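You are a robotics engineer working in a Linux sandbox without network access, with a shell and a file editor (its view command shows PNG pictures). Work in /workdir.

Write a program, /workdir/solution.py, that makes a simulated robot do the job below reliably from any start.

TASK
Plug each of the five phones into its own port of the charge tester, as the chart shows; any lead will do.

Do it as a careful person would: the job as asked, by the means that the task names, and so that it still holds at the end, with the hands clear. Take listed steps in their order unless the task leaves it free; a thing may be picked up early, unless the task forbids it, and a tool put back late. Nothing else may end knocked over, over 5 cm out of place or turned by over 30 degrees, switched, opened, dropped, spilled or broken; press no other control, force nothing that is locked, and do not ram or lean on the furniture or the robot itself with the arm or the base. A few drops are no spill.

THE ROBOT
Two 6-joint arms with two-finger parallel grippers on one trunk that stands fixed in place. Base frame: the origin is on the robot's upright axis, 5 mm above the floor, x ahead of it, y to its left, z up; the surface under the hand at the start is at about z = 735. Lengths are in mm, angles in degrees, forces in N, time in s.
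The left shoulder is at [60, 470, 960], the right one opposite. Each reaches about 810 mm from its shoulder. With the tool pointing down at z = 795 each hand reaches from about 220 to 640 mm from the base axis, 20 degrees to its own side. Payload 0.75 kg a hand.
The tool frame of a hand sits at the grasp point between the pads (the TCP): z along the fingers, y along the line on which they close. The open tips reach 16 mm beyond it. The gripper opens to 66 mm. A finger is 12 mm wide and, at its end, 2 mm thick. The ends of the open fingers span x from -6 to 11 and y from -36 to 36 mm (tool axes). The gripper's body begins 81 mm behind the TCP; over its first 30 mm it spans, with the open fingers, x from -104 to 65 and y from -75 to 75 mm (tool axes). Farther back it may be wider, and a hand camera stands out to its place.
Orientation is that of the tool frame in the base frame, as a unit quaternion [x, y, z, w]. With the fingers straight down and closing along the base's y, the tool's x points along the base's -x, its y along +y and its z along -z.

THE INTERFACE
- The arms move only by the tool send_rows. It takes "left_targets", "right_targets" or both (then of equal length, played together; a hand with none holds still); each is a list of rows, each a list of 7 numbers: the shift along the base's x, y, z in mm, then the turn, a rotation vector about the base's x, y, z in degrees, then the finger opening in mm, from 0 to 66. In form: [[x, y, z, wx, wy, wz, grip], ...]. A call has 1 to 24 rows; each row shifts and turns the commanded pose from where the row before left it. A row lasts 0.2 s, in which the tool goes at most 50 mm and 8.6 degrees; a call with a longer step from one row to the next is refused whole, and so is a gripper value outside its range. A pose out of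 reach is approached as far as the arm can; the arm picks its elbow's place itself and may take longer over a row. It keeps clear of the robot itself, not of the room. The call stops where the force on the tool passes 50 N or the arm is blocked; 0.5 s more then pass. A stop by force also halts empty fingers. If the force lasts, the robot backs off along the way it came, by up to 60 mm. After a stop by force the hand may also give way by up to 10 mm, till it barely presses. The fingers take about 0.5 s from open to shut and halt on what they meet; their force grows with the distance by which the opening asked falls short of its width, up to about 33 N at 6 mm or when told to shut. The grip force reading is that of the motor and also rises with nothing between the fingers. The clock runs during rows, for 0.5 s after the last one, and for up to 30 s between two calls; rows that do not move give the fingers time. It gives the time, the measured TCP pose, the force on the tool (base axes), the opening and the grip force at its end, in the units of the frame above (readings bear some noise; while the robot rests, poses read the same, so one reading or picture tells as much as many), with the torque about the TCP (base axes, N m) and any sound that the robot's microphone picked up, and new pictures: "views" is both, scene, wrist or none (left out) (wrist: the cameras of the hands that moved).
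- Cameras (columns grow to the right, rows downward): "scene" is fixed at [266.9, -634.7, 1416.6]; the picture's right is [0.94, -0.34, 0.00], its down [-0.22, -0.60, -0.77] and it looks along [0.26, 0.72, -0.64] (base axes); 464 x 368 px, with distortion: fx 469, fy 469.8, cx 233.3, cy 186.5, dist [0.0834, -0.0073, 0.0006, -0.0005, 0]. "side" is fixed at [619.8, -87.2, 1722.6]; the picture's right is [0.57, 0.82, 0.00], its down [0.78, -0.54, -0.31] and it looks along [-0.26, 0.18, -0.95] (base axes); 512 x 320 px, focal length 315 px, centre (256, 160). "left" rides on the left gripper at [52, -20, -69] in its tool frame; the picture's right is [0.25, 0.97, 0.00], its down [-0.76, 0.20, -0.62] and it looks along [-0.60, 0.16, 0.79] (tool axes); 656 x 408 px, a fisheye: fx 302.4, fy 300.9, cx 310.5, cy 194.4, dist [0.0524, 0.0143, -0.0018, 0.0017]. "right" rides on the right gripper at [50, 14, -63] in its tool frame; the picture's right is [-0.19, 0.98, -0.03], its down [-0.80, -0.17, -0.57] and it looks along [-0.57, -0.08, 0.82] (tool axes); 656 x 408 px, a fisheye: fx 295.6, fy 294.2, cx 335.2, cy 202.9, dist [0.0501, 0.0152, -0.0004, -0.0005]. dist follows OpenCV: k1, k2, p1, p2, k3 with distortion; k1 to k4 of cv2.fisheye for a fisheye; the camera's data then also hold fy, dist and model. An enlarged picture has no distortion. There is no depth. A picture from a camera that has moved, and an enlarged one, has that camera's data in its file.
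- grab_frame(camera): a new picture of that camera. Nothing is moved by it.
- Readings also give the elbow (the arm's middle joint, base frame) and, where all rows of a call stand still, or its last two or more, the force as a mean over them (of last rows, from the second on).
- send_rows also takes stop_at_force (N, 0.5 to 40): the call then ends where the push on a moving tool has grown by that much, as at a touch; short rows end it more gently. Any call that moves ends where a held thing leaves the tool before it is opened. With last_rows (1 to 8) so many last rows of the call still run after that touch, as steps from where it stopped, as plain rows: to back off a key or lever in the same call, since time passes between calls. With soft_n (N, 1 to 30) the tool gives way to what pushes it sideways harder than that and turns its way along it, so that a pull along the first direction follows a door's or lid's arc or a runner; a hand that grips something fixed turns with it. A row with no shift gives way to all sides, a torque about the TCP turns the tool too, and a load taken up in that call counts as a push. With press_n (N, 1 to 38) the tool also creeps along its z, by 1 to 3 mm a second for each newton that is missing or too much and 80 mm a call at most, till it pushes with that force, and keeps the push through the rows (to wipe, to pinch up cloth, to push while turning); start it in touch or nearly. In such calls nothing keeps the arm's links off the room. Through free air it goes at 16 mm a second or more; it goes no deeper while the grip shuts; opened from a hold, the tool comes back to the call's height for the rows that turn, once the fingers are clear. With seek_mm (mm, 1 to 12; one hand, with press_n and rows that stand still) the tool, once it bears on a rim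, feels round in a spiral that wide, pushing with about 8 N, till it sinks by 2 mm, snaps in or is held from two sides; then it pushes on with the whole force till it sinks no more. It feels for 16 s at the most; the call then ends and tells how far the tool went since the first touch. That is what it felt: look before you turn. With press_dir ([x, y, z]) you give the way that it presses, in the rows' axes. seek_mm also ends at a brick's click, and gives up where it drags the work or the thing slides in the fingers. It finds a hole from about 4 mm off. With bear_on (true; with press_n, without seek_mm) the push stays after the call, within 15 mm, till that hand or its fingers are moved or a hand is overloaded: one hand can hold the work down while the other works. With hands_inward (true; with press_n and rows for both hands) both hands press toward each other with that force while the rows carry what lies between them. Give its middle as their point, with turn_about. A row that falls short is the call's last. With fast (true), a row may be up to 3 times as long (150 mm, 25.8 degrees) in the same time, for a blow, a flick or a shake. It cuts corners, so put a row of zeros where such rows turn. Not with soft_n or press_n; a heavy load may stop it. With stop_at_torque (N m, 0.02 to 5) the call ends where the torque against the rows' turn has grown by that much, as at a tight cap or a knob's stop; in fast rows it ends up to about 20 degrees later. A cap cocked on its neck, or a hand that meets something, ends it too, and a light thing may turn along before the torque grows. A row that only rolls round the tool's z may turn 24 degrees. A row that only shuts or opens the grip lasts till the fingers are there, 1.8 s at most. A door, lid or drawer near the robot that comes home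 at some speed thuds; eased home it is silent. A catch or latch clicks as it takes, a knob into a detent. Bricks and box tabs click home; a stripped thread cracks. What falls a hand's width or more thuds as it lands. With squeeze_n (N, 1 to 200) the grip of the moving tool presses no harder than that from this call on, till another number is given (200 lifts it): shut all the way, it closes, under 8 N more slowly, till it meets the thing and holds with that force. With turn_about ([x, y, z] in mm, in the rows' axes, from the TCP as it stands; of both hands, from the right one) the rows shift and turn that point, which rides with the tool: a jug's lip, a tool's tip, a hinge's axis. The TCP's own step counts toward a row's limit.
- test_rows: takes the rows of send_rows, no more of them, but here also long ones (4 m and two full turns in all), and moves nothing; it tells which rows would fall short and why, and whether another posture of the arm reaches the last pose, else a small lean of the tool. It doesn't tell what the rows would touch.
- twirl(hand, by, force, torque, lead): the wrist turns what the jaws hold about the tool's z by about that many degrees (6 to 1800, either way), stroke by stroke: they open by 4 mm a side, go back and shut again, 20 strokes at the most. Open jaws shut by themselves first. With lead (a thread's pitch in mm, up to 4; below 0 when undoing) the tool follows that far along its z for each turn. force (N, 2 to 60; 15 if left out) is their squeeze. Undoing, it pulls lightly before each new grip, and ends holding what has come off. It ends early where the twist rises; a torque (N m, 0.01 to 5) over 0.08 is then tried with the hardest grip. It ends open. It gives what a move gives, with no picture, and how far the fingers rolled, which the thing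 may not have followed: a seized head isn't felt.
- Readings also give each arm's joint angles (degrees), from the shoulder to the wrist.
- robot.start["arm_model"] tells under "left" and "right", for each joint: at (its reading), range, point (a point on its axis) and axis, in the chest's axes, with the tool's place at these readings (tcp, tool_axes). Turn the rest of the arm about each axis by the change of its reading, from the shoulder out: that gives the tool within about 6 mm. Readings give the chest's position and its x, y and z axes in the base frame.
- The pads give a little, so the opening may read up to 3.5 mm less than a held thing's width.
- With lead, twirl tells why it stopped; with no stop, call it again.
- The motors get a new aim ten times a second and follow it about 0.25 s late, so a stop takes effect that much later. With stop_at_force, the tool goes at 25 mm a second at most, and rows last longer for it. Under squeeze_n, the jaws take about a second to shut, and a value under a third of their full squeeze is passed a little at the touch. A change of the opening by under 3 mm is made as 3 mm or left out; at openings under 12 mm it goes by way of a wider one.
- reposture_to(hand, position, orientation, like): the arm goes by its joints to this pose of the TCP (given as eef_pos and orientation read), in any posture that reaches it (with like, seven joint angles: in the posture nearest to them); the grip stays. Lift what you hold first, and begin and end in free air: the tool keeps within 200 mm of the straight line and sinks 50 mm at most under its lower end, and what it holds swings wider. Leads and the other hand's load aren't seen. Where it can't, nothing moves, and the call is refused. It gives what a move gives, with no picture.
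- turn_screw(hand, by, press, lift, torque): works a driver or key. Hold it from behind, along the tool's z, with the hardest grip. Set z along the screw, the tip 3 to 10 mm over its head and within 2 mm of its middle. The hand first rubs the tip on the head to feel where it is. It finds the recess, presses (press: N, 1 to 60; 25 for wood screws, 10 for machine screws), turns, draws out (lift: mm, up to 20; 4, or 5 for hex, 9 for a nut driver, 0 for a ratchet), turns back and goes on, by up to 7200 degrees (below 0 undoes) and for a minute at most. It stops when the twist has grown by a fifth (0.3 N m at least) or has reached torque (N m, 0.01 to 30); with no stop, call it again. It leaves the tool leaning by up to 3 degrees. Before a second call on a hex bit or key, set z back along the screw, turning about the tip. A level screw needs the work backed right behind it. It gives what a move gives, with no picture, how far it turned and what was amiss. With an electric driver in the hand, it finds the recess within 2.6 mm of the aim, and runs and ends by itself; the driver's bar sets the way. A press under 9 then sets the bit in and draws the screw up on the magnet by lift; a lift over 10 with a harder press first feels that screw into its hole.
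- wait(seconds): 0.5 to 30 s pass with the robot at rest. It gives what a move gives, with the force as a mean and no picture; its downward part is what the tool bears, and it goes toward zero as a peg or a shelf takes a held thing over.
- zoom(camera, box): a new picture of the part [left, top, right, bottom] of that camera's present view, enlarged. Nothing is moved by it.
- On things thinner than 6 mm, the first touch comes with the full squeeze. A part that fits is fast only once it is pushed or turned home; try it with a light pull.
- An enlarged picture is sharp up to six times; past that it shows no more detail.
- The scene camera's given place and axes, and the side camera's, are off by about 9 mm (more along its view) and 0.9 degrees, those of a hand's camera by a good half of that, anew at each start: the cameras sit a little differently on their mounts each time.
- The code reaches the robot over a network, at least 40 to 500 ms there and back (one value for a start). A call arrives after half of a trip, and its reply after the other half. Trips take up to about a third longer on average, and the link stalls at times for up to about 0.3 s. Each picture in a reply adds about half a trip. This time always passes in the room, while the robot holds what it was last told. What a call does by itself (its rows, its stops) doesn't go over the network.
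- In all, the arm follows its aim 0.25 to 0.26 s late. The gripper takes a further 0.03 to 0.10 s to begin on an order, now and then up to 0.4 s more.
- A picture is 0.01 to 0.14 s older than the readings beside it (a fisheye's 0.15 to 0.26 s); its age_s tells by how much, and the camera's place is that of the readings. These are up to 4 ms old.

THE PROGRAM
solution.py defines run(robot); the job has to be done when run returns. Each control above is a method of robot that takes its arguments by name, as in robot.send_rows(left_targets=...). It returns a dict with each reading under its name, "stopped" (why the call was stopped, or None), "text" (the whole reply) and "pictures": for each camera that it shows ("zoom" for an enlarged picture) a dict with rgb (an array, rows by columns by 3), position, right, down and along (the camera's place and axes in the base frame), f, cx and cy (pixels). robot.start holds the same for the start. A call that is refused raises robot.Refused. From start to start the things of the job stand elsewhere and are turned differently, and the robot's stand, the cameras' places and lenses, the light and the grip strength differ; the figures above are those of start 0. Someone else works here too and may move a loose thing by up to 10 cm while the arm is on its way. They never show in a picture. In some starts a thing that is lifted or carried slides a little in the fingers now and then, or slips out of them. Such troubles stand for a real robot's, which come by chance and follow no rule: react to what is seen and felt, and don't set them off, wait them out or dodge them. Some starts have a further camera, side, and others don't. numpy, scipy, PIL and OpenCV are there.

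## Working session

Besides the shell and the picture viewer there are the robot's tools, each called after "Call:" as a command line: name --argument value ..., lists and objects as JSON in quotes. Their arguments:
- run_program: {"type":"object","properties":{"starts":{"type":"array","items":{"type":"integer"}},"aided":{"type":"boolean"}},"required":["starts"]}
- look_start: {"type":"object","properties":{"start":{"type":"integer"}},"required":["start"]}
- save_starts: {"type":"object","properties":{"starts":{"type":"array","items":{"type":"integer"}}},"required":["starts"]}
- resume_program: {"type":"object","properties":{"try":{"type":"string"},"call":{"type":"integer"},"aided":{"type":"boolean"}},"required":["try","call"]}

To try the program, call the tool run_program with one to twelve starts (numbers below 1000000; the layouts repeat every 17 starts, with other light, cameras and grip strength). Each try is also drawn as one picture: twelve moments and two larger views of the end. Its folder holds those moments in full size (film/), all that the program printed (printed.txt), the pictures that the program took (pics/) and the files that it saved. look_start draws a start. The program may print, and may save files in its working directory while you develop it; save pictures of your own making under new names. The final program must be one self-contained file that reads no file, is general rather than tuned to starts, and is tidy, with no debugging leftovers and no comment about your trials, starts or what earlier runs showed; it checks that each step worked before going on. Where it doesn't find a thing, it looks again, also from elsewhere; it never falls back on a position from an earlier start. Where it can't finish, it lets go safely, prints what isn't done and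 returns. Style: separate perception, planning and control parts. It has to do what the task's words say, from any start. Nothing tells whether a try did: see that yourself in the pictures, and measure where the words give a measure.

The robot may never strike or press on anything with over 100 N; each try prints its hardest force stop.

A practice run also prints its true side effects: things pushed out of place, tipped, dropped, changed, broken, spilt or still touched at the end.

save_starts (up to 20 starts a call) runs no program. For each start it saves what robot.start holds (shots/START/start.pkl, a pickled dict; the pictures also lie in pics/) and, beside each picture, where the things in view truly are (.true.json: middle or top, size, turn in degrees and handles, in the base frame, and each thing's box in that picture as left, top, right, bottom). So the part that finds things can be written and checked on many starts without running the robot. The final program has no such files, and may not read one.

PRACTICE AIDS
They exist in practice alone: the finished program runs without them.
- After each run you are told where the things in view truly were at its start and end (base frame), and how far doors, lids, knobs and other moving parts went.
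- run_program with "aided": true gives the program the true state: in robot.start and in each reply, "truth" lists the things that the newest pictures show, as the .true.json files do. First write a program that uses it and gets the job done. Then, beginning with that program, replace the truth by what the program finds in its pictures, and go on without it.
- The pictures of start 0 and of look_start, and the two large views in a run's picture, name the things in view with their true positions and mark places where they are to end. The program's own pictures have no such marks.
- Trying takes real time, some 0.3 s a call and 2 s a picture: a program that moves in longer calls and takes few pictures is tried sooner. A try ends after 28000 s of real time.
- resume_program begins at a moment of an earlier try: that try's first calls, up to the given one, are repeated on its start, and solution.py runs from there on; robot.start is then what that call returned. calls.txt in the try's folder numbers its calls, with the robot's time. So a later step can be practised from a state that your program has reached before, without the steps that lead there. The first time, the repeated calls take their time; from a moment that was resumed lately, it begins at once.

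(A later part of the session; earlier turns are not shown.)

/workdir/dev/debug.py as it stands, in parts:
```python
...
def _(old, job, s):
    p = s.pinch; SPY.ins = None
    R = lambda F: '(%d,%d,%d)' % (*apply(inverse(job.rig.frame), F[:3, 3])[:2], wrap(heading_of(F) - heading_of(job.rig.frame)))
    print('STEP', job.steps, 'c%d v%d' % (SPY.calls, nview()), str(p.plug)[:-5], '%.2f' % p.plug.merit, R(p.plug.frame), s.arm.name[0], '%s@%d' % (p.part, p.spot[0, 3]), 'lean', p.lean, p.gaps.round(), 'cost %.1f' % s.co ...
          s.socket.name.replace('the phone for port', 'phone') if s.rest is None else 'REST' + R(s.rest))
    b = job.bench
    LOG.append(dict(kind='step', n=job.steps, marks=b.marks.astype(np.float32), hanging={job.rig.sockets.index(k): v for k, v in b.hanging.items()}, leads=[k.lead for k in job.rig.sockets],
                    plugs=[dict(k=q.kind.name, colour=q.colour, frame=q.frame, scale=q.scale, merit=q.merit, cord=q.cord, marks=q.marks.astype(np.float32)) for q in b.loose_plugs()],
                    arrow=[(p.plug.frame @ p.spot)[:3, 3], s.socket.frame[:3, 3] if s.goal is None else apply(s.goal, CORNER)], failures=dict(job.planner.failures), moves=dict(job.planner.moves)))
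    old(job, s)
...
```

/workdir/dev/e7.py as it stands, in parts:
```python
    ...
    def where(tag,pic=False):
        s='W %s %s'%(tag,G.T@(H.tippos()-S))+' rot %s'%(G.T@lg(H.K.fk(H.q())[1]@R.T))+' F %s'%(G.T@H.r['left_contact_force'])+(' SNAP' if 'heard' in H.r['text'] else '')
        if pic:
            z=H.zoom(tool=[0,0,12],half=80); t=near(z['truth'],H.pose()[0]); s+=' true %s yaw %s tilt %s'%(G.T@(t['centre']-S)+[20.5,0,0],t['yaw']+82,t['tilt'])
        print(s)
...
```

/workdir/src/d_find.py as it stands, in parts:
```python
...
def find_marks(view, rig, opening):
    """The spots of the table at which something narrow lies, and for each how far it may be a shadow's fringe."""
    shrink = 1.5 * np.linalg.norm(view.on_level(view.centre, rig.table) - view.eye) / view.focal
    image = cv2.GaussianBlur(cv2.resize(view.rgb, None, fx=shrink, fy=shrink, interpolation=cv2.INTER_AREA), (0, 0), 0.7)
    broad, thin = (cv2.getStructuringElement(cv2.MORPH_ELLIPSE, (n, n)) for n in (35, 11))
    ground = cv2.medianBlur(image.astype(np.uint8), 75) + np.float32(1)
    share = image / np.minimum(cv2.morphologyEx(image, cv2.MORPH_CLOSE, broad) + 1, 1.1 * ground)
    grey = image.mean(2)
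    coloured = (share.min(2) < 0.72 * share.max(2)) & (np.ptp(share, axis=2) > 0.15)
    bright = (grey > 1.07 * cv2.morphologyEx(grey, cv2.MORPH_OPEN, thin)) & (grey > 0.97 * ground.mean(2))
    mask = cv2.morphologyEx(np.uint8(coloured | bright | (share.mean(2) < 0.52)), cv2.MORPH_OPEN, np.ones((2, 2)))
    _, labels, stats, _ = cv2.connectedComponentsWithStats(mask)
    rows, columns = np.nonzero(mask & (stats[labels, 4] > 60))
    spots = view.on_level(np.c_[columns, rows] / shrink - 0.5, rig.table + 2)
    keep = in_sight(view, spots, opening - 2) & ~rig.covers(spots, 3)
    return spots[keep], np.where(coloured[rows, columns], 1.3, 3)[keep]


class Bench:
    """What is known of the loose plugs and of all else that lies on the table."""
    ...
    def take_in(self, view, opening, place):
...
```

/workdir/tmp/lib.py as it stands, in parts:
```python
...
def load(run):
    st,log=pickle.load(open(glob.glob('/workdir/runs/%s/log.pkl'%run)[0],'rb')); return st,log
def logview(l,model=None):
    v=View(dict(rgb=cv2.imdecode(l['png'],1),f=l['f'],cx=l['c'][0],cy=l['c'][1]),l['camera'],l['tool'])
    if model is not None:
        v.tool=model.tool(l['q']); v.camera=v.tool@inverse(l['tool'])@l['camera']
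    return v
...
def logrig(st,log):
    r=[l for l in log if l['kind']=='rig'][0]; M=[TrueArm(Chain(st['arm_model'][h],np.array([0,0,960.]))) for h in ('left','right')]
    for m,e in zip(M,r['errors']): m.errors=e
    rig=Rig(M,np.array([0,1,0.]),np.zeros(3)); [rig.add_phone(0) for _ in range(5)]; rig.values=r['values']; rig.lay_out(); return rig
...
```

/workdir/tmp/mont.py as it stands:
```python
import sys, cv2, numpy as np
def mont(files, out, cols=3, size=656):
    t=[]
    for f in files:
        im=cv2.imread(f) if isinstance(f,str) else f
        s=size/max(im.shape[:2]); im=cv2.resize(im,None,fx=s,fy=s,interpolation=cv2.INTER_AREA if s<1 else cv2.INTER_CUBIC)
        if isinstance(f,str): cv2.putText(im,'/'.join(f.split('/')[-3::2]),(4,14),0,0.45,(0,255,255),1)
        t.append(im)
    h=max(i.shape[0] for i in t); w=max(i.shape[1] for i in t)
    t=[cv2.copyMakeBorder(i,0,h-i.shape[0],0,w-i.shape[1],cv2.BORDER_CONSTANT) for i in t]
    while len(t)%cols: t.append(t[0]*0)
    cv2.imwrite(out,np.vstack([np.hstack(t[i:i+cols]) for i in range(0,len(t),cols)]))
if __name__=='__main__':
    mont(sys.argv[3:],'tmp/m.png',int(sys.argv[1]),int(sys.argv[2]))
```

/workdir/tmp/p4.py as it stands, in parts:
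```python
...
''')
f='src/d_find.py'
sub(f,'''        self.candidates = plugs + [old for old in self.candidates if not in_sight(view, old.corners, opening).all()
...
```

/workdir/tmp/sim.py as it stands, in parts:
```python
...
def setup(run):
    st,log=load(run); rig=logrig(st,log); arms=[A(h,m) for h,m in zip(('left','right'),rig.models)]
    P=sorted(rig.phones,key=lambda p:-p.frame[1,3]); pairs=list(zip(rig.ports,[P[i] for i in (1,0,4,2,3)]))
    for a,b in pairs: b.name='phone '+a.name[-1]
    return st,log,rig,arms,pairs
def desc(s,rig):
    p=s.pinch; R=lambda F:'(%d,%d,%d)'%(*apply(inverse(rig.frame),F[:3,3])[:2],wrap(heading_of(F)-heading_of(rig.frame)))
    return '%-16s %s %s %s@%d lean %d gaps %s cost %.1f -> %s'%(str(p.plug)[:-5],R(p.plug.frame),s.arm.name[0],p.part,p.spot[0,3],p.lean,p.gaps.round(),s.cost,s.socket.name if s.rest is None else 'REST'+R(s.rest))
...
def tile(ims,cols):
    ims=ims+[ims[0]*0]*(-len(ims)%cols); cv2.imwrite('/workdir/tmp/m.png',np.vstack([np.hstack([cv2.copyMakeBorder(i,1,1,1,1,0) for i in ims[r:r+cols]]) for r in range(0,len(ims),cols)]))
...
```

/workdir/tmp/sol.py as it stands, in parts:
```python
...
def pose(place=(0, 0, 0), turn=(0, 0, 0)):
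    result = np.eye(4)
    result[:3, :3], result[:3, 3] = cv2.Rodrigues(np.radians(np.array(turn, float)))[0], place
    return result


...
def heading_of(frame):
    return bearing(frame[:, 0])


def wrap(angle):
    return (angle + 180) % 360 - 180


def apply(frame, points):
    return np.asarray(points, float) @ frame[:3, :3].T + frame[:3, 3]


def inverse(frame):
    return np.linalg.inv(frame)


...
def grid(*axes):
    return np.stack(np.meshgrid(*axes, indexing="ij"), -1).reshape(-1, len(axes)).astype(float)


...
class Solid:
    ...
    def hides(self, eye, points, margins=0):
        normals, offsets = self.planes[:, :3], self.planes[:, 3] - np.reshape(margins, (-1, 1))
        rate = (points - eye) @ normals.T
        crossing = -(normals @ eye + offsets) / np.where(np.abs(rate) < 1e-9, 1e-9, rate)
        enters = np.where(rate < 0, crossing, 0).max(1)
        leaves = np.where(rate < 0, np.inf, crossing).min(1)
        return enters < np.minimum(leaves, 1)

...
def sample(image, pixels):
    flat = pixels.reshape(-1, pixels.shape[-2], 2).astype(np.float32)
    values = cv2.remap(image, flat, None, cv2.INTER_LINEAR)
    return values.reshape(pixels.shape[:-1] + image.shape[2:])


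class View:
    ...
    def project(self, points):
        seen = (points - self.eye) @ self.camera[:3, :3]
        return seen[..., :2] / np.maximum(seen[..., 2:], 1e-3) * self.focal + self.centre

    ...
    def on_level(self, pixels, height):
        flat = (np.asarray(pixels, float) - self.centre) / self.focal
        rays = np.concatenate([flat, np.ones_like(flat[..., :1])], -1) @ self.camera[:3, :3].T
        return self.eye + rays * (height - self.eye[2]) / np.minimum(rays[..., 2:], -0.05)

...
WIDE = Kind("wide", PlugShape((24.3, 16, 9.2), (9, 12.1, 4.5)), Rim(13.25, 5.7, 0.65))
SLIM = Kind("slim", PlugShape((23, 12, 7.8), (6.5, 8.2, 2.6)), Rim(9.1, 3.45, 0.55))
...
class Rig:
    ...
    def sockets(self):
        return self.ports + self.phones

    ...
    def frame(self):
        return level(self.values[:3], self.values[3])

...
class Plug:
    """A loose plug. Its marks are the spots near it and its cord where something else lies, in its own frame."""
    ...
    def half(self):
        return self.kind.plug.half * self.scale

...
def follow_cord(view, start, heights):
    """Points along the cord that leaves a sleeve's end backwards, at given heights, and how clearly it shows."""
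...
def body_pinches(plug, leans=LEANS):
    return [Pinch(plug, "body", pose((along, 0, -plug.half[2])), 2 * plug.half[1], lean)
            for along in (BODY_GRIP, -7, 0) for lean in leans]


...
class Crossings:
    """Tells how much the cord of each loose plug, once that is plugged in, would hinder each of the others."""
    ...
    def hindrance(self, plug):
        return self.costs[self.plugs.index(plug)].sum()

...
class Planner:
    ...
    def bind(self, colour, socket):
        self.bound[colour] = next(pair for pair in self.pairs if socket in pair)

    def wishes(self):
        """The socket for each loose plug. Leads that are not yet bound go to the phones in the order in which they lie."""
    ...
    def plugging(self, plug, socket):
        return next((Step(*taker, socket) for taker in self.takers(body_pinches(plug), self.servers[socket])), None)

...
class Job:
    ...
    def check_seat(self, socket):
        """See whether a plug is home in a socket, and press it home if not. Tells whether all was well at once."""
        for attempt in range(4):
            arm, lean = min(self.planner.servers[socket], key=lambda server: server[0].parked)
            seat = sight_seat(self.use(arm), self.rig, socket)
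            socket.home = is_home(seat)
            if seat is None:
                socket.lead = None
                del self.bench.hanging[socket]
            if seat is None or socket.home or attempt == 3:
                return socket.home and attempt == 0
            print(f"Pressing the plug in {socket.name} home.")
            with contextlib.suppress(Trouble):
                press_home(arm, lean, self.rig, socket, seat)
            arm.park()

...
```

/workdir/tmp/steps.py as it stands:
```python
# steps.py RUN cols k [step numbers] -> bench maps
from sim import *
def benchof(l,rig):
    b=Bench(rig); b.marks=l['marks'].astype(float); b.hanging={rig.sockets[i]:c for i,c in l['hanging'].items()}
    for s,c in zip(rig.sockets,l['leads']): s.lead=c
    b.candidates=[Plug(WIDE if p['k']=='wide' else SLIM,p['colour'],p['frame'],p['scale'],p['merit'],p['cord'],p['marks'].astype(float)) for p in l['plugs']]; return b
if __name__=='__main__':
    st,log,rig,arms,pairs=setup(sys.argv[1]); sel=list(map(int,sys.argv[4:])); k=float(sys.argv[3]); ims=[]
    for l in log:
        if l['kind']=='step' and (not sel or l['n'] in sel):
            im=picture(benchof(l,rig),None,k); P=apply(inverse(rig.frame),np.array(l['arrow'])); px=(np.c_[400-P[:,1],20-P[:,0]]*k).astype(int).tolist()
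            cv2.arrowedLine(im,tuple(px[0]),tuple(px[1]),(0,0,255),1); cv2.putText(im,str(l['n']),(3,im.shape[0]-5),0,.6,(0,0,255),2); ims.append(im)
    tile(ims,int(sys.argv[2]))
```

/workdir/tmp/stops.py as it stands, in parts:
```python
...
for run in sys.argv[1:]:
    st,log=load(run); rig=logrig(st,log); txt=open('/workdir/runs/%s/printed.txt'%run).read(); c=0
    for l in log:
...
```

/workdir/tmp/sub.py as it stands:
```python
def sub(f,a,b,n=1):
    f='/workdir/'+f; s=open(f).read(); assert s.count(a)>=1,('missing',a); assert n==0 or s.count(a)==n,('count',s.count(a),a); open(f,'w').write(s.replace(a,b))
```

```bash
cd /workdir/tmp && cat > t30.py <<'E'
from steps import *
for run in sys.argv[1:]:
    st,log,rig,arms,pairs=setup(run); S=[l for l in log if l['kind']=='step']
    R=lambda F:np.r_[apply(inverse(rig.frame),F[:3,3])[:2],wrap(heading_of(F)-heading_of(rig.frame))].round().astype(int)
    for a,b in zip(S,S[1:]):
        new=[i for i in range(10) if b['leads'][i] and not a['leads'][i]]
        if not new: continue
        s=rig.sockets[new[0]]; col=b['leads'][new[0]]
        me=[p for p in a['plugs'] if p['colour']==col and p['k']==s.kind.name][0]
        o=[p for p in a['plugs'] if p['colour']==col and p['k']!=s.kind.name]
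        if not o: continue
        o=o[0]; after=None
        for c in S[S.index(b):]:
            q=[p for p in c['plugs'] if p['colour']==col and p['k']==o['k']]
            if q and not np.allclose(q[0]['frame'],o['frame']): after=q[0]; break
        if after is None: continue
        print(run[-2:],'%-6s'%col,s.kind.name,R(me['frame']),'by',(R(s.frame@pose((-12,0,0)))-R(me['frame']))[:2],' other',R(o['frame']),'moved',R(after['frame'])-R(o['frame']))
E
python3 t30.py 017_start{51,52,54,56,60,62,65,66}; python3 steps.py 017_start60 2 0.85 0 3 16 18
```

```text
51 green  slim [-52 -53 -11] by [ 44 -83]  other [-93  23   4] moved [ 7  1 34]
51 purple slim [ -93 -194  -10] by [ 85 -23]  other [-122 -177  -20] moved [  7   6 -16]
51 white  slim [-36 239 -16] by [28 60]  other [-68 356 -13] moved [0 1 0]
51 blue   slim [-110  127  -25] by [102  92]  other [-28 150 -27] moved [-2  1 -7]
51 black  wide [-148  -15  -58] by [136 -17]  other [-221   54  -34] moved [ -24 -109  -33]
52 purple slim [ -15 -182   11] by [  7 -35]  other [ -34 -137   48] moved [ -5  -2 -17]
52 white  slim [-181  246   34] by [173  55]  other [-113  226  -14] moved [  8   5 -46]
52 blue   slim [-137   97   -1] by [130 122]  other [-39 165  -2] moved [ -4   0 -40]
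52 green  wide [-43 -15  -8] by [ 31 -50]  other [-50  59  46] moved [-22 -17  14]
52 black  wide [-97  80  29] by [  85 -113]  other [-97   9  -1] moved [53  3 15]
54 white  slim [-19 256  62] by [18 43]  other [-30 353  45] moved [ -6  -5 -12]
54 blue   slim [-43 127 -26] by [42 92]  other [-13 110   2] moved [ -4   4 -26]
54 green  wide [-107  -21   -2] by [ 95 -47]  other [-142 -125   23] moved [ 18 -17   8]
54 black  wide [-92  60 -12] by [ 80 -94]  other [-80  16 -24] moved [32 15 22]
54 purple wide [ -48 -183   17] by [ 36 183]  other [  -7 -216   -4] moved [  1   4 -34]
56 green  slim [-57 -43  10] by [ 50 -93]  other [-112  -41  -20] moved [17 11 22]
56 purple slim [   5 -297   -7] by [-11  81]  other [ -65 -196   -7] moved [14  9  8]
56 blue   slim [-190   84    2] by [184 135]  other [-282  182   32] moved [14 80 82]
56 black  wide [-59 162  13] by [  47 -194]  other [-46  78   4] moved [24 -9 27]
56 white  wide [-82 305 -27] by [  70 -273]  other [-125  264  -33] moved [  40 -167   75]
60 green  wide [-81  -5  44] by [ 69 -56]  other [-105 -128   -9] moved [ 1 -2  4]
60 blue   slim [-71  49 -64] by [ 61 170]  other [-31 142  26] moved [ 15   0 -23]
60 purple wide [ -51 -172   17] by [ 39 172]  other [ -19 -214   15] moved [  2   2 -36]
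62 white  slim [-66 238  16] by [57 61]  other [-86 167  -3] moved [ 25   2 -48]
62 purple slim [ -49 -230  -70] by [40 14]  other [ -33 -177  -43] moved [14 -3 -4]
62 blue   slim [-249  115  -19] by [240 104]  other [-124  128   -4] moved [ -4 -19 -64]
62 black  slim [-77  25  -1] by [ 68 114]  other [-75  69  -1] moved [ -2 -23 -34]
65 purple slim [ -65 -186   32] by [ 53 -31]  other [ -98 -187   13] moved [13 16 -1]
65 white  slim [-43 194  23] by [ 31 107]  other [-205  -88  -89] moved [ 2 40 -4]
65 black  wide [-61 118  13] by [  49 -148]  other [-167  288   61] moved [ 217 -694  -92]
65 blue   wide [-113  135  -16] by [101 -75]  other [-142  135  -15] moved [21 -2 21]
65 green  slim [-83 -81 -51] by [ 71 -55]  other [-96 -49 -54] moved [ 35 -27   0]
66 blue   slim [-173   73   66] by [165 146]  other [-179   45   18] moved [ 48 103 -54]
```

View /workdir/tmp/m.png

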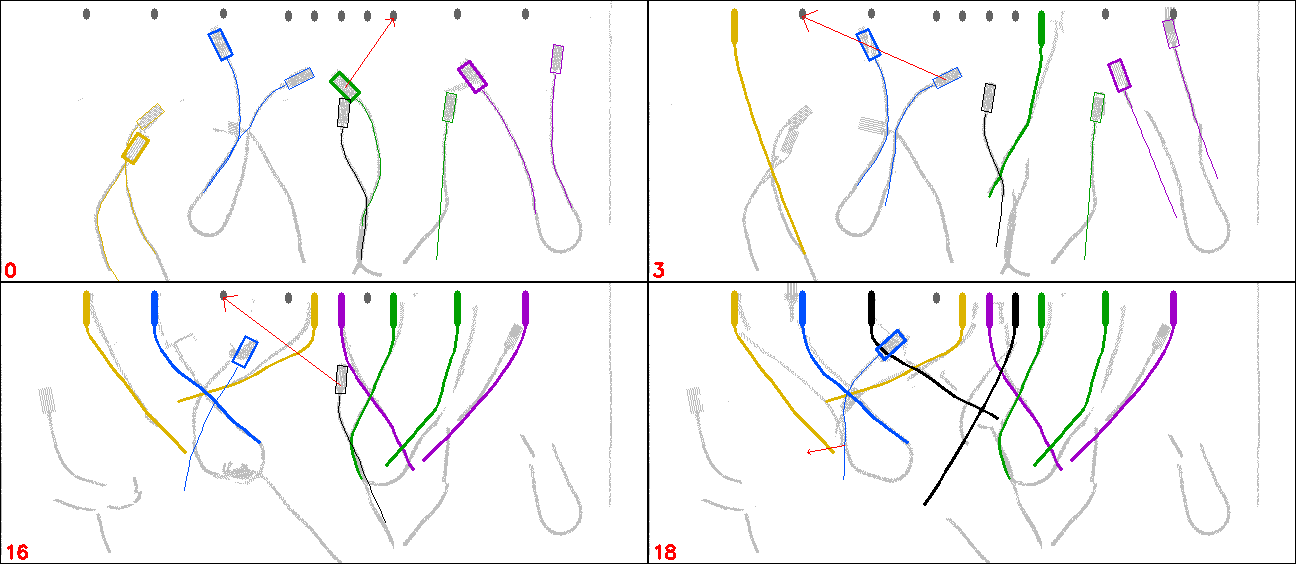

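```bash
cd /workdir/tmp && cat > why.py <<'E'
from steps import *
def planner_at(run,n):
    st,log,rig,arms,pairs=setup(run); l=[l for l in log if l['kind']=='step' and l['n']==n][0]
    b=benchof(l,rig); pl=Planner(arms,rig,b,pairs)
    for s in rig.sockets:
        if s.lead: pl.bind(s.lead,s)
    return pl,b,rig,l
if __name__=='__main__':
  for n in sys.argv[2:]:
    pl,b,rig,l=planner_at(sys.argv[1],int(n)); w=pl.wishes(); c=Crossings(w,rig.table); print('step',n)
    for p,s in w.items():
        d=pl.plugging(p,s); print(' ',str(p),s.name,desc(d,rig) if d else None,'hind %.1f'%c.hindrance(p))
  print({s.name:[a.name[0]+str(l) for a,l in v] for s,v in pl.servers.items()}, rig.values[:4])
E
python3 why.py 017_start60 16 12
```

```text
step 16
  black slim plug phone 4 black slim       (-93,0,-5) l body@-7 lean 28 gaps [16. 16.] cost 1.5 -> phone 4 hind 6.0
  blue wide plug port 1 blue wide        (-61,113,-27) l body@0 lean 28 gaps [16.  1.] cost 13.7 -> port 1 hind 0.0
step 12
  white wide plug port 2 white wide       (-115,247,-72) l body@-3 lean 45 gaps [16. 16.] cost 8.0 -> port 2 hind 0.9
  black slim plug phone 4 black slim       (-92,0,-8) l body@-7 lean 28 gaps [16. 14.] cost 2.0 -> phone 4 hind 6.0
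  blue wide plug port 1 blue wide        (-61,113,-27) l body@-3 lean 28 gaps [16.  1.] cost 8.0 -> port 1 hind 0.0
{'port 1': ['l28', 'l34', 'l40', 'l45', 'r34', 'r40', 'r45'], 'port 2': ['l45', 'r28', 'r22', 'r34', 'r40', 'r45'], 'port 3': ['r28', 'r22', 'r34', 'r16', 'r40', 'r45', 'r10'], 'port 4': ['r28', 'r22', 'r34', 'r16', 'r40', 'r45', 'r10'], 'port 5': ['r28', 'r22', 'r34', 'r16', 'r40', 'r45', 'r10'], 'phone 5': ['r28', 'r22', 'r34', 'r16', 'r40', 'r45', 'r10'], 'phone 3': ['r28', 'r22', 'r34', 'r16', 'r40', 'r45', 'r10'], 'phone 1': ['l28', 'l22', 'l34', 'l16', 'l40', 'l45', 'l10'], 'phone 4': ['l28', 'l22', 'l34', 'l16', 'l40', 'l45', 'l10'], 'phone 2': ['l28', 'l22', 'l34', 'l16', 'l40', 'l45', 'l10']} [527.07 -64.75 779.89  -4.41]
```

```bash
cd /workdir/tmp && cat > t31.py <<'E'
from steps import *
ims=[]
for run in sys.argv[1:]:
    st,log,rig,arms,pairs=setup(run); seen=[]; last=None; k=0
    for l in log:
        if l['kind']=='step':
            for p in benchof(l,rig).candidates:
                g=body_pinches(p)[0].gaps
                if g.min()<4 and p.merit>.45 and not any(np.linalg.norm(p.place-q)<60 and c==str(p) for q,c in seen):
                    f=[x for x in log if x['kind']=='fit' and x['what']=='top' and np.allclose(x['frame'],p.frame)]
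                    if not f: continue
                    seen.append((p.place,str(p)))
                    v=logview([x for x in log if x['kind']=='view' and x['index']==f[0]['view']][0]); im=bgr(v)
                    c=v.project(p.place); M=cv2.getRotationMatrix2D((float(c[0]),float(c[1])),0,1.3); M[:,2]+=70-c
                    im=cv2.warpAffine(im,M,(140,140))
                    for u in (v.project(apply(p.frame,p.marks))[::3]-c)*1.3+70: cv2.circle(im,tuple(u.astype(int).tolist()),0,(0,0,255),-1)
                    cv2.putText(im,'%s/%d %d %d'%(run[-2:],l['n'],*g),(2,12),0,.4,(0,255,255),1); ims.append(im)
print(len(ims)); tile(ims[:54],9)
E
python3 t31.py 017_start{51,52,54,56,60,62,65,66}
```

```text
64
```

View /workdir/tmp/m.png

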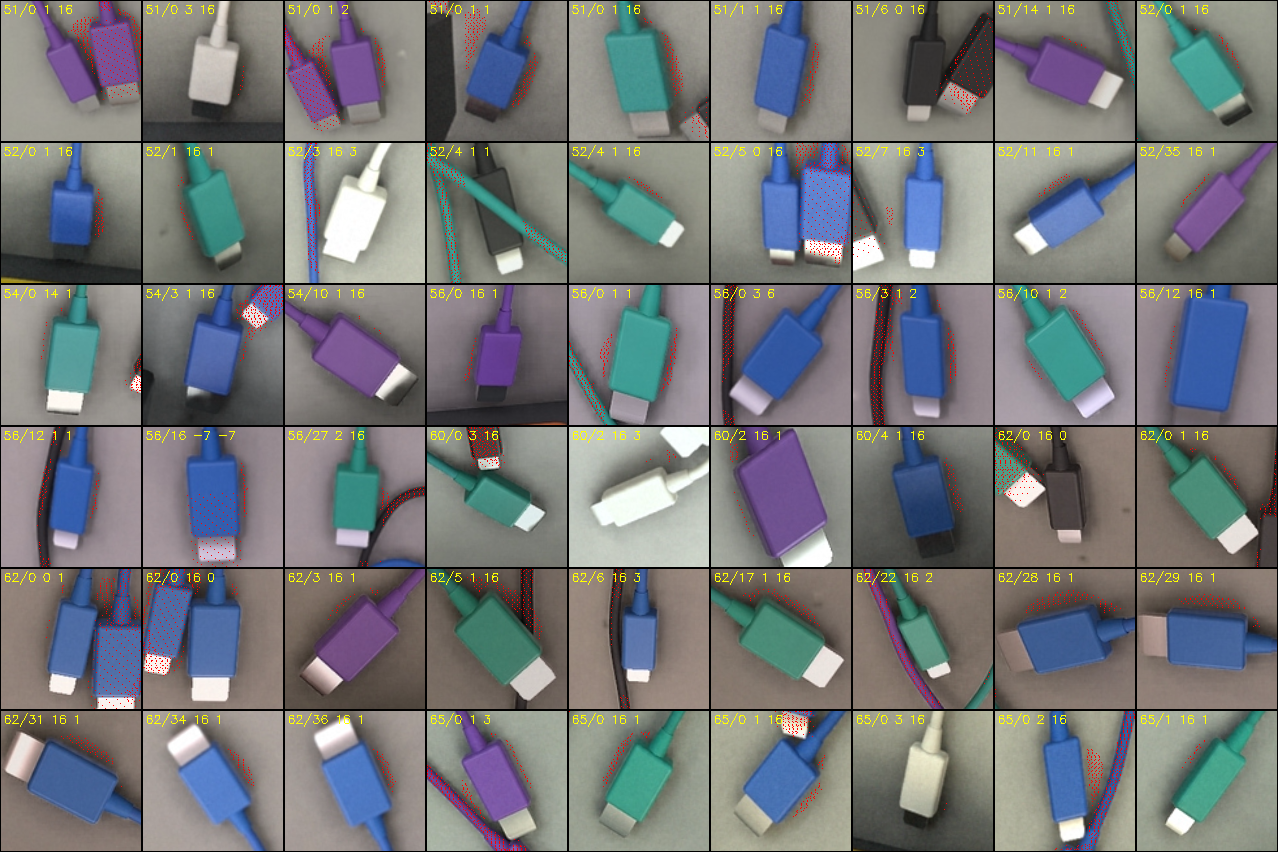

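```bash
cd /workdir/tmp && cat > t32.py <<'E'
from steps import *
import collections
D=collections.defaultdict(list)
for run in sys.argv[1:]:
    st,log,rig,arms,pairs=setup(run); V={x['index']:x for x in log if x['kind']=='view'}
    F=collections.defaultdict(list)
    for x in log:
        if x['kind']=='fit' and x['what']=='top' and x['merit']>.55: F[x['view']].append(x)
    for i in list(F)[::3]:
        view=logview(V[i])
        shrink = 1.5 * np.linalg.norm(view.on_level(view.centre, rig.table) - view.eye) / view.focal
        image = cv2.GaussianBlur(cv2.resize(view.rgb, None, fx=shrink, fy=shrink, interpolation=cv2.INTER_AREA), (0, 0), 0.7)
        broad=cv2.getStructuringElement(cv2.MORPH_ELLIPSE,(35,35)); ground = cv2.medianBlur(image.astype(np.uint8), 75) + np.float32(1)
        share = image / np.minimum(cv2.morphologyEx(image, cv2.MORPH_CLOSE, broad) + 1, 1.1 * ground)
        for x in F[i]:
            p=Plug(WIDE if x['k']=='wide' else SLIM,x['col'],x['frame'],x['scale'])
            sp=grid(np.arange(-8,8.),np.r_[-p.half[1]-np.arange(1,7,.5),p.half[1]+np.arange(1,7,.5)],(2-p.half[2],))
            own=np.any([q.hides(apply(inverse(p.frame),view.eye)/p.scale,sp/p.scale,np.full(len(sp),1.3)) for q in p.kind.plug.parts],0)
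            get=lambda P:sample(share,(view.project(P)+.5)*shrink-.5)
            s=get(apply(p.frame,sp[~own])); c=get(follow_cord(view,p.frame@pose((-p.half[0]-8,0,0)),[rig.table+2.5]*8)[0])
            D[x['col']].append([np.sort(np.ptp(s,axis=1))[-4],np.sort(1-s.min(1)/s.max(1))[-4],np.median(np.ptp(c,axis=1)),np.median(1-c.min(1)/(c.max(1)+1e-6))])
for k,v in D.items():
    v=np.array(v); print(k,len(v),'glow ptp',np.percentile(v[:,0],[50,75,85]),'sat',np.percentile(v[:,1],[50,75,85]),'cord ptp',np.percentile(v[:,2],[5,10,50]),'sat',np.percentile(v[:,3],[5,10,50]))
E
python3 t32.py 017_start{51,52,54,56,60,62,65,66}
```

```text
purple 37 glow ptp [0.27 0.34 0.37] sat [0.28 0.35 0.37] cord ptp [0.32 0.39 0.46] sat [0.44 0.45 0.48]
green 51 glow ptp [0.34 0.38 0.4 ] sat [0.35 0.4  0.43] cord ptp [0.   0.42 0.55] sat [0.52 0.54 0.59]
black 40 glow ptp [0.02 0.05 0.14] sat [0.02 0.07 0.1 ] cord ptp [0.   0.01 0.02] sat [0.03 0.04 0.07]
blue 76 glow ptp [0.33 0.41 0.44] sat [0.34 0.41 0.47] cord ptp [0.52 0.58 0.67] sat [0.56 0.59 0.63]
white 14 glow ptp [0.02 0.05 0.05] sat [0.03 0.07 0.09] cord ptp [0.01 0.01 0.03] sat [0.01 0.01 0.02]
```

```bash
cd /workdir/tmp && python3 - <<'E'
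from sub import sub
sub('src/d_find.py','''    coloured = (share.min(2) < 0.72 * share.max(2)) & (np.ptp(share, axis=2) > 0.15)
''','''    sharp = cv2.morphologyEx(share, cv2.MORPH_GRADIENT, np.ones((3, 3))).max(2) > 0.2
    coloured = (share.min(2) < 0.72 * share.max(2)) & (np.ptp(share, axis=2) > 0.15) & sharp
''')
sub('src/d_find.py','''    mask = cv2.morphologyEx(np.uint8(coloured | bright | (share.mean(2) < 0.52)), cv2.MORPH_OPEN, np.ones((2, 2)))
''','''    mask = coloured | cv2.morphologyEx(np.uint8(bright | (share.max(2) < 0.52)), cv2.MORPH_OPEN, np.ones((2, 2)))
''')
sub('src/d_find.py','np.where(coloured[rows, columns], 1.3, 3)','np.where(coloured[rows, columns], 1.8, 3)')
E
cat > t31.py <<'E'
from steps import *
ims=[]; tot=0
for run in sys.argv[1:]:
    st,log,rig,arms,pairs=setup(run); seen=[]; V={x['index']:x for x in log if x['kind']=='view'}
    P={}
    for l in log:
        if l['kind']=='step':
            for p in benchof(l,rig).candidates:
                f=[x for x in log if x['kind']=='fit' and x['what']=='top' and x['frame'][0,3]==p.frame[0,3]]
                if f and p.merit>.45 and not any(np.linalg.norm(p.place-q)<25 and c==str(p) for q,c in seen):
                    seen.append((p.place,str(p))); P.setdefault(f[0]['view'],[]).append(p)
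    for i,ps in P.items():
        v=logview(V[i]); sol.find_plugs=lambda *a:ps; b=Bench(rig); b.take_in(v,V[i]['width'],V[i]['place'])
        for p in ps:
            g=body_pinches(p)[0].gaps; tot+=1
            if g.min()<8:
                im=bgr(v); c=v.project(p.place); M=cv2.getRotationMatrix2D((float(c[0]),float(c[1])),0,1.3); M[:,2]+=70-c
                im=cv2.warpAffine(im,M,(140,140))
                for u in (v.project(apply(p.frame,p.marks))[::2]-c)*1.3+70: cv2.circle(im,tuple(u.astype(int).tolist()),0,(0,0,255),-1)
                cv2.putText(im,'%s/%d %d %d'%(run[-2:],i,*g),(2,12),0,.4,(0,255,255),1); ims.append(im)
print(len(ims),tot); tile(ims[:45],9)
E
python3 t31.py 017_start{51,52,54,56,60,62,65,66}
```

```text
36 198
```

View /workdir/tmp/m.png

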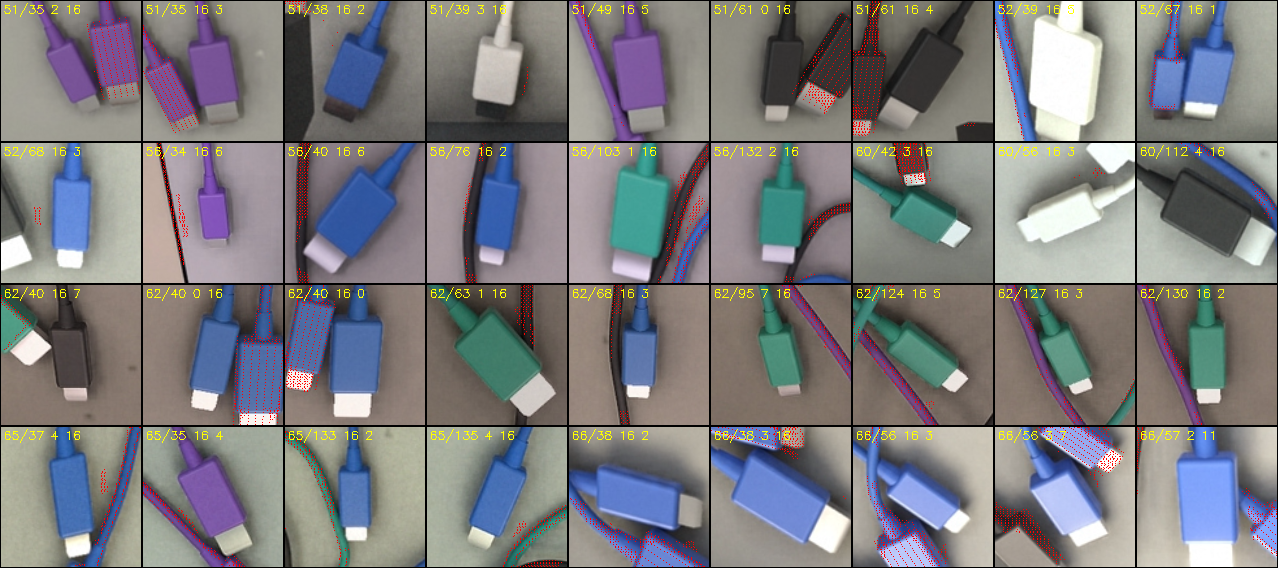

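```bash
cd /workdir/tmp && python3 - <<'E'
from sub import sub
sub('src/d_find.py','''    sharp = cv2.morphologyEx(share, cv2.MORPH_GRADIENT, np.ones((3, 3))).max(2) > 0.2
    coloured = (share.min(2) < 0.72 * share.max(2)) & (np.ptp(share, axis=2) > 0.15) & sharp
    bright = (grey > 1.07 * cv2.morphologyEx(grey, cv2.MORPH_OPEN, thin)) & (grey > 0.97 * ground.mean(2))
    mask = coloured | cv2.morphologyEx(np.uint8(bright | (share.max(2) < 0.52)), cv2.MORPH_OPEN, np.ones((2, 2)))
''','''    contrast = cv2.morphologyEx(image / ground, cv2.MORPH_GRADIENT, np.ones((3, 3))).max(2)
    coloured = (share.min(2) < 0.72 * share.max(2)) & (np.ptp(share, axis=2) > 0.15) & (contrast > 0.2)
    bright = (grey > 1.07 * cv2.morphologyEx(grey, cv2.MORPH_OPEN, thin)) & (grey > 0.97 * ground.mean(2))
    plain = cv2.morphologyEx(np.uint8(bright | (share.max(2) < 0.52)), cv2.MORPH_OPEN, np.ones((2, 2)))
    mask = coloured | plain & (contrast > 0.07)
''')
E
cat > presses.py <<'E'
from lib import *
import re
for run in sys.argv[1:]:
    st,log=load(run); rig=logrig(st,log); S=[l for l in log if l['kind']=='send' and l['ins']]
    txt=open('/workdir/runs/%s/printed.txt'%run).read().split('\n'); groups=[]; prev=-9
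    for l in S:
        c=log.index(l) if False else None
    cur=[]
    for l in log:
        if l['kind']=='send':
            if l['ins']: cur.append(l)
            elif cur: groups.append(cur); cur=[]
    name=''; k=0
    for t in txt:
        if t.startswith('STEP'): name=t.split()[1]+' '+t.split('->')[1].strip().replace('one ','').replace('ort ','')
        if t.startswith('Pressing'): name='again'
        if t.startswith('   press'):
            items=re.findall(r'(?:(\d+)N)?\((\S+) (\S+) (\S+)\)(\*?)',t); g=groups[k]; k+=1
            if 'None' in t: g=g[:-1]
            g=g[len(g)-len(items):]
            F=[np.linalg.norm(l['F']) for l in g]
            if max(F+[0])>int(__import__('os').environ.get('MIN',36)) or 'True' not in t or name=='again':
                print(run[-2:],name,g[0]['h'][0] if g else '',t.split()[1][0],' '.join('%s:%s/%d%s'%(a or 0,d,f,s) for (a,d,y,z,s),f in zip(items,F)),'yz',items[-2][2:4] if len(items)>1 else '')
E
python3 presses.py 017_start{51,52,54,56,60,62,65,66}
```

```text
51 8 p2 l F 3:1.6/10 8:1.8/29 0:1.6/7 yz ('-0.7', '-1.3')
51 8 p2 l N 3:2.7/23 8:3.8/19 13:8.4/37 13:8.6/34 yz ('0.3', '-1.4')
51 again l T 3:7.3/14 8:7.5/19 13:9.5/27* 15:9.6/25 0:9.3/7 yz ('-0.1', '-0.7')
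51 12 p4 r F 3:1.7/12 8:1.9/28 0:1.6/2 yz ('3.4', '-0.0')
51 17 p3 r T 3:3.4/18 3:3.7/19 8:6.0/19 8:6.3/30 13:10.7/22* 15:10.8/38 0:10.4/4 yz ('0.8', '-0.6')
51 18 p1 l F 3:1.0/10 8:1.3/12 0:0.8/2 yz ('-2.3', '-0.7')
51 18 p1 l F 3:1.4/12 8:1.5/17 0:1.4/8 yz ('-1.1', '-0.7')
52 3 ph2 l F 3:0.1/17 8:1.8/16 8:2.1/24 0:1.9/8 yz ('-0.5', '0.0')
52 8 ph1 l F 3:0.5/14 8:0.7/20 0:0.7/8 yz ('-1.6', '-0.2')
52 8 ph1 l F 3:2.1/9 3:2.7/13 8:2.8/20 0:2.5/6 yz ('-2.3', '0.1')
52 11 ph5 r F 3:1.0/13 8:1.4/21 0:2.3/7 yz ('1.3', '-0.8')
52 16 p1 l T 3:2.4/13 3:3.2/18 8:5.5/13 8:5.8/29 13:10.2/17* 15:10.3/38 0:9.9/4 yz ('-0.5', '-0.8')
54 again l N 3:11.1/22 8:11.5/18 13:11.9/27 18:12.0/30 23:12.2/45 yz ('-0.4', '-1.4')
54 again l T 3:10.8/19 8:11.2/26 13:11.5/35 18:11.9/28 23:12.1/37 28:12.2/32 33:12.1/49 0:11.8/11 yz ('-1.0', '-1.4')
54 again r N 3:10.3/22 8:10.7/25 13:11.3/27 18:11.4/31 yz ('-0.1', '-0.2')
56 22 ph1 l T 3:2.6/14 3:3.3/18 8:7.9/16* 10:8.3/36 0:7.8/9 yz ('-0.1', '-0.6')
56 23 p4 l T 3:1.8/26 8:5.3/19 8:8.5/19 8:10.3/27* 10:10.5/36 0:10.2/17 yz ('0.0', '-0.1')
56 25 p2 l T 3:2.1/22 3:2.3/28 8:8.5/20 8:10.7/36* 10:11.1/26 0:10.5/16 yz ('-0.2', '-0.8')
56 again l N 3:-17.7/6 3:-12.7/8 3:-8.5/8 3:-4.0/7 3:0.9/7 3:5.5/8 3:8.1/18 3:8.3/25 8:8.4/32 13:8.8/45 yz ('-0.3', '0.1')
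60 1 ph3 r N 3:3.4/9 3:3.3/15 8:3.4/20 13:3.6/28 18:3.8/31 23:4.7/41 28:11.2/41 yz ('1.8', '-2.2')
60 17 p4 r N 3:5.7/7 3:6.9/22 8:10.0/18 8:10.2/25 13:10.2/31 18:10.5/48 yz ('-0.1', '-1.8')
62 2 ph2 l T 3:2.0/14 3:2.0/21 8:7.0/14* 10:7.3/39 0:7.3/10 yz ('0.4', '-0.6')
62 3 ph3 r F 3:1.5/13 8:1.6/23 0:1.4/1 yz ('2.1', '-0.9')
62 7 ph1 l F 3:-0.1/22 8:0.3/21 0:0.2/5 yz ('-3.6', '-1.1')
62 7 ph1 l F 3:0.1/23 8:0.2/35 0:0.1/10 yz ('-2.2', '-1.9')
62 7 ph1 l T 3:0.4/26 8:1.6/18 8:1.5/37 13:6.9/19* 15:7.1/49 0:6.8/9 yz ('1.6', '-1.3')
62 8 ph4 r F 3:1.9/19 3:2.0/14 8:1.9/14 0:2.2/5 yz ('1.5', '-0.5')
62 again r T 3:6.8/14 3:6.8/20 8:7.1/13 13:7.2/27 18:7.2/26 23:7.3/27 28:7.6/48 33:7.5/43 0:7.3/14 yz ('2.5', '-0.4')
62 again r T 3:5.5/10 3:6.5/14 8:6.5/14 13:6.8/27 18:6.8/30 23:7.0/35 28:7.0/46 33:7.0/40 0:7.1/5 yz ('3.7', '0.4')
65 15 p2 r F 3:1.1/13 8:1.4/19 0:1.0/12 yz ('1.1', '-0.9')
65 15 p2 r F 3:1.1/15 8:1.5/24 0:1.3/8 yz ('0.7', '-0.6')
65 15 p2 r F 3:1.1/18 8:1.5/27 13:1.8/35 18:2.0/29 0:1.3/11 yz ('1.2', '-0.6')
65 15 p2 r T 3:2.1/15 3:2.5/20 8:3.3/27 13:9.6/16* 15:9.8/36 0:9.2/1 yz ('-0.5', '-0.5')
65 22 ph4 l F 3:1.9/12 8:2.2/21 0:2.1/3 yz ('-0.8', '0.8')
65 22 ph4 l F 3:0.5/24 8:0.7/32 0:0.8/17 yz ('-0.9', '-0.0')
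65 again l N 3:6.6/17 3:6.7/26 8:7.1/26 13:7.3/40 18:9.3/44 yz ('0.0', '0.0')
65 23 ph5 r F 3:1.9/12 3:1.9/13 8:2.3/21 0:2.2/8 yz ('1.1', '-0.6')
65 32 p3 r T 3:1.7/14 8:3.6/17 8:3.6/21 13:9.6/19* 15:9.8/36 0:9.4/8 yz ('-0.3', '-0.8')
```

```bash
cd /workdir && sed -n 1,3p runs/017_start60/calls.txt; grep -A12 "^STEP 17" runs/017_start60/printed.txt | cut -c1-330; grep -A30 "^STEP 6" runs/017_start54/printed.txt | grep -v -E "top|lying|landed" | cut -c1-200 | head -22; grep -A32 "^STEP 8" runs/017_start62/printed.txt | grep -E "seat|press|held" | cut -c1-200;  for r in 54 56 65; do echo; grep "seat" runs/017_start$r/printed.txt | tail -n +11 | sed 's/the phone for port/ph/; s/   seat//' | cut -c1-70 | awk 'NR%2{printf "%s |",$0;next}1'; done
```

```text
1 0.1 s grab_frame
2 0.1 s grab_frame
3 3.0 s send_rows
STEP 17 c511 v113 black wide 0.58 (-191,139,74) r body@-3 lean 16 [ 5. 16.] cost 2.2 -> port 4
   lying 113 q 0.59/1 [ 2.07  0.01 -0.85 -0.99  1.03 -0.15]
   lying 114 q 0.55/1 [ 0.42 -0.02 -0.6   0.54 -1.72  0.31]
   landed 2.7 miss [3.17 0.35] plug z -1.5
   width 14.2 excess 0.02
   held 115 q 0.53/7 [ 1.39 -0.54 -0.91  0.03  0.34  0.13] ('wide', [486.0, -89.0, 780.0], -4.0, 89)
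   mouth True [-0.   -0.07  0.14]
   touch aim [ 0. -0.] (-8.5 1.6 1.7) (-2.2 -0.0 0.3) (2.1 -0.0 -0.2)
   [call 537] ['stopped in row 5 (right hand): the force on the tool passed its limit at 59 N (the readings are from after the stop); the commanded pose is now the measured one']
   press None 3N(5.7 -0.8 -0.9) 3N(6.9 -0.5 -1.0) 8N(10.0 -0.3 -1.6) 8N(10.2 -0.4 -1.6) 13N(10.2 -0.1 -1.8) 18N(10.5 0.1 -1.8)
Trying anew, since the right arm was stopped: stopped in row 5 (right hand): the force on the tool passed its limit at 59 N (the readings are from after the stop); the commanded pose is now the measured one.
   seat 116 port 4 [-0.1  -0.29  0.26 -0.19 -0.98 -0.91] True
  top 117 blu-w:0.54 blu-s:0.52
STEP 6 c237 v63 black wide 0.63 (-91,59,-11) l body@-3 lean 34 [16. 16.] cost 0.0 -> port 4
   width 16.2 excess 0.38
   held 65 q 0.61/1 [ 1.89  0.07 -0.26 -0.43 -0.44  1.62] ('wide', [470.0, -26.0, 773.0], 2.0, 90)
   mouth True [ 0.   -0.1  -0.11]
   touch aim [0. 0.] (-8.8 0.1 -0.2) (-3.8 0.5 -0.8) (1.3 0.3 -0.5)
   press True 3N(4.7 -0.0 -0.4) 3N(5.1 -0.3 -0.3) 8N(8.6 -0.1 -0.3) 8N(10.3 -0.3 -0.6)* 10N(10.5 -0.3 -0.7) (10.4 -0.3 -0.7)
   seat 66 port 4 [ 1.07  0.5   0.19 -0.24  0.35 -4.02] False
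Pressing the plug in port 4 home.
   width 16.6 excess 0.78
   press None 3N(11.1 0.5 -0.4) 8N(11.5 0.4 -0.7) 13N(11.9 -0.2 -1.1) 18N(12.0 -0.4 -1.4) 23N(12.2 -0.5 -1.5)
   seat 67 port 4 [ 0.91  0.32  0.21 -1.92 -0.11 -4.15] False
Pressing the plug in port 4 home.
   width 16.4 excess 0.58
   press True 3N(10.8 0.5 -0.3) 8N(11.2 0.3 -0.5) 13N(11.5 -0.2 -0.7) 18N(11.9 -0.4 -1.0) 23N(12.1 -0.5 -1.2) 28N(12.2 -0.7 -1.3) 33N(12.1 -1.0 -1.4) (11.8 -0.6 -1.0)
   seat 68 port 4 [ 0.72  0.87 -0.4  -0.32  1.18 -3.  ] True
STEP 7 c305 v70 blue wide 0.59 (-17,114,-23) l cord@-44 lean 12 [16. 16.] cost 1.2 -> REST(-43,128,-23)
   width 1.6 excess -0.85
STEP 8 c318 v72 white wide 0.47 (-36,348,33) l body@-3 lean 28 [16. 16.] cost 0.5 -> port 2
   width 16.0 excess 0.18
   held 74 q 0.63/1 [ 1.37  0.05 -0.05 -0.44 -0.01  0.25] ('wide', [470.0, 41.0, 774.0], 0.0, 90)
   held 79 q 0.59/1 [ 0.33 -0.01  0.12 -0.27  0.18 -0.38] ('slim', [566.0, -46.0, 782.0], -11.0, 90)
   press False 3N(1.9 0.9 -0.3) 3N(2.0 1.1 -0.4) 8N(1.9 1.5 -0.5) (2.2 0.7 -0.6)
   held 80 q 0.60/1 [ 0.21 -0.01 -0.05 -0.14 -0.19 -0.02] ('slim', [566.0, -44.0, 781.0], -10.0, 90)
   press True 3N(2.3 1.3 -0.3) 3N(2.7 1.5 -0.3) 8N(3.6 1.6 -0.2) 13N(7.7 1.4 -0.2)* 15N(7.8 1.5 -0.4) (8.0 0.5 -0.4)
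   seat 81 the phone for port 4 [-3.33 -0.55 -0.56 -2.13 -0.69  4.88] False
   press True 3N(6.8 -0.1 2.4) 3N(6.8 0.9 0.0) 8N(7.1 1.3 -0.1) 13N(7.2 1.9 -0.1) 18N(7.2 2.0 -0.2) 23N(7.3 2.2 -0.5) 28N(7.6 2.5 -0.4) 33N(7.5 2.5 -0.4) (7.3 1.0 0.0)
   seat 82 the phone for port 4 [-2.97 -0.4  -0.17 -0.66  0.46  2.75] False
   press True 3N(5.5 1.3 0.6) 3N(6.5 1.5 0.3) 8N(6.5 2.1 0.3) 13N(6.8 2.8 -0.0) 18N(6.8 2.7 -0.0) 23N(7.0 3.1 -0.2) 28N(7.0 3.7 0.4) 33N(7.0 3.7 0.4) (7.1 1.8 0.4)
   seat 83 the phone for port 4 [-0.77 -1.3  -0.24  1.4  -0.11  2.46] True

 108 port 1 [ 0.59  0.05 -0.21  0.19  0.49  0.04] True | 115 ph 4 [ 1.23  0.75  0.12 -0.51 -0.58 -0.2 ] True
 116 ph 3 [ 0.18  0.11 -0.19  0.73  0.75 -0.9 ] True | 117 ph 5 [ 1.06 -0.19 -0.2  -0.25  0.17 -0.15] True
 118 port 5 [ 0.51 -0.1  -0.19  0.43  0.56 -0.14] True | 119 port 4 [-0.44  0.22  0.17  1.48 -0.56 -2.97] True
 120 port 3 [ 0.21 -0.33 -0.18 -0.13  0.45  4.23] False | 121 port 3 [ 0.41  0.25 -0.1  -0.14  0.69  0.09] True
 122 port 2 [ 0.5   0.2  -0.21  0.31  0.79 -0.21] True | 123 port 1 [ 0.36  0.12  0.11  0.71 -0.57 -0.03] True
 124 ph 4 [ 0.4   0.73 -0.17 -1.24 -0.08  0.24] True | 125 ph 1 [ 0.43  0.15 -0.17  0.73  0.11  0.25] True
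 126 ph 2 [ 0.32 -0.01 -0.14  0.57  0.71  0.58] True | 127 ph 3 [ 0.63  0.09 -0.15  0.16  0.51 -0.97] True
 128 ph 5 [ 0.45  0.04 -0.12 -0.19  0.12 -0.09] True | 129 port 5 [ 0.35 -0.21 -0.13  0.83  0.38  0.06] True
 130 port 4 [-0.48  0.08  0.15  0.71 -0.66 -3.14] True | 131 port 3 [ 0.72 -0.   -0.19 -0.71  0.83  0.13] True
 132 port 2 [ 0.52  0.29 -0.1   0.37  0.58 -0.28] True | 133 port 1 [ 0.36  0.04  0.11  0.63 -0.59 -0.08] True
 134 ph 4 [ 0.49  0.98 -0.09 -1.57 -0.03  0.36] True | 135 ph 1 [ 0.14  0.07 -0.18  1.26  0.18  0.22] True
 136 ph 2 [ 0.79 -0.04 -0.11  0.57  0.36  0.52] True |
 157 ph 3 [ 0.75  0.34  0.12  0.96 -0.57 -0.27] True | 158 ph 5 [ 0.59  0.55 -0.09  0.57 -0.3  -0.31] True
 159 port 5 [ 0.15  0.26  0.07  0.52 -0.01 -0.29] True | 160 port 4 [ 0.75 -0.03  0.47  0.35 -2.1  -1.69] True
 161 port 3 [ 0.1   0.41  0.05  0.09 -0.25  0.41] True | 162 port 2 [ 0.1   0.38 -0.24  0.15  1.07 -0.12] True
 163 port 1 [ 0.68  0.11 -0.27  1.17  1.1  -0.07] True | 164 ph 4 [ 1.18  0.14  0.19 -0.12 -0.63  1.27] True
 165 ph 1 [-27.22  -0.99  -0.11  -0.01  -1.48   1.57] False | 166 ph 1 [ 0.36 -0.44  0.15  0.21 -0.88  0.52] True
 167 ph 2 [ 0.55 -0.43  0.12 -0.62 -0.35  0.32] True | 168 ph 3 [ 0.64  0.2   0.01  1.26 -0.67 -0.38] True
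 169 ph 5 [ 0.57  0.52  0.03  0.55 -0.36 -0.39] True | 170 port 5 [ 0.21  0.19 -0.03  0.    0.35 -0.31] True
 171 port 4 [ 0.24 -0.17 -0.09  0.46 -0.18 -1.75] True | 172 port 3 [ 0.1   0.49  0.04 -0.12 -0.32  0.46] True
 173 port 2 [ 0.19  0.3  -0.38 -0.04  0.92 -0.21] True | 174 port 1 [ 0.9   0.13 -0.22  0.49  1.11  0.07] True
 175 ph 4 [ 0.56  0.03 -0.08 -1.15  0.06  1.47] True | 176 ph 1 [ 0.85 -0.54  0.17  0.19 -0.94  0.46] True
 177 ph 2 [ 1.04 -0.34  0.15 -0.69 -0.44  0.28] True |
 155 port 3 [ 0.31  0.15 -0.18 -0.44  0.65  0.12] True | 156 ph 3 [-0.08 -0.16  0.32  0.55 -0.83  2.74] True
 157 ph 5 [ 0.38  0.26  0.21  0.7  -0.61 -0.1 ] True | 158 port 5 [ 0.53 -0.08 -0.1  -0.37  0.66  0.15] True
 159 port 4 [ 0.36 -0.19  0.04 -0.32 -0.31 -0.09] True | 160 port 3 [ 0.39  0.11 -0.11 -0.6   0.58  0.18] True
 161 port 2 [-0.11 -0.18 -0.14 -0.18  0.54 -0.59] True | 162 port 1 [-0.2  -0.07  0.    0.38 -0.43 -0.26] True
 163 ph 4 [ 0.09 -0.35  0.08 -1.94 -0.37  0.91] True | 164 ph 1 [ 0.29 -0.22  0.29 -0.94 -0.67  0.19] True
 165 ph 2 [-0.36 -0.67  0.28 -0.24 -1.01  2.22] True |
```

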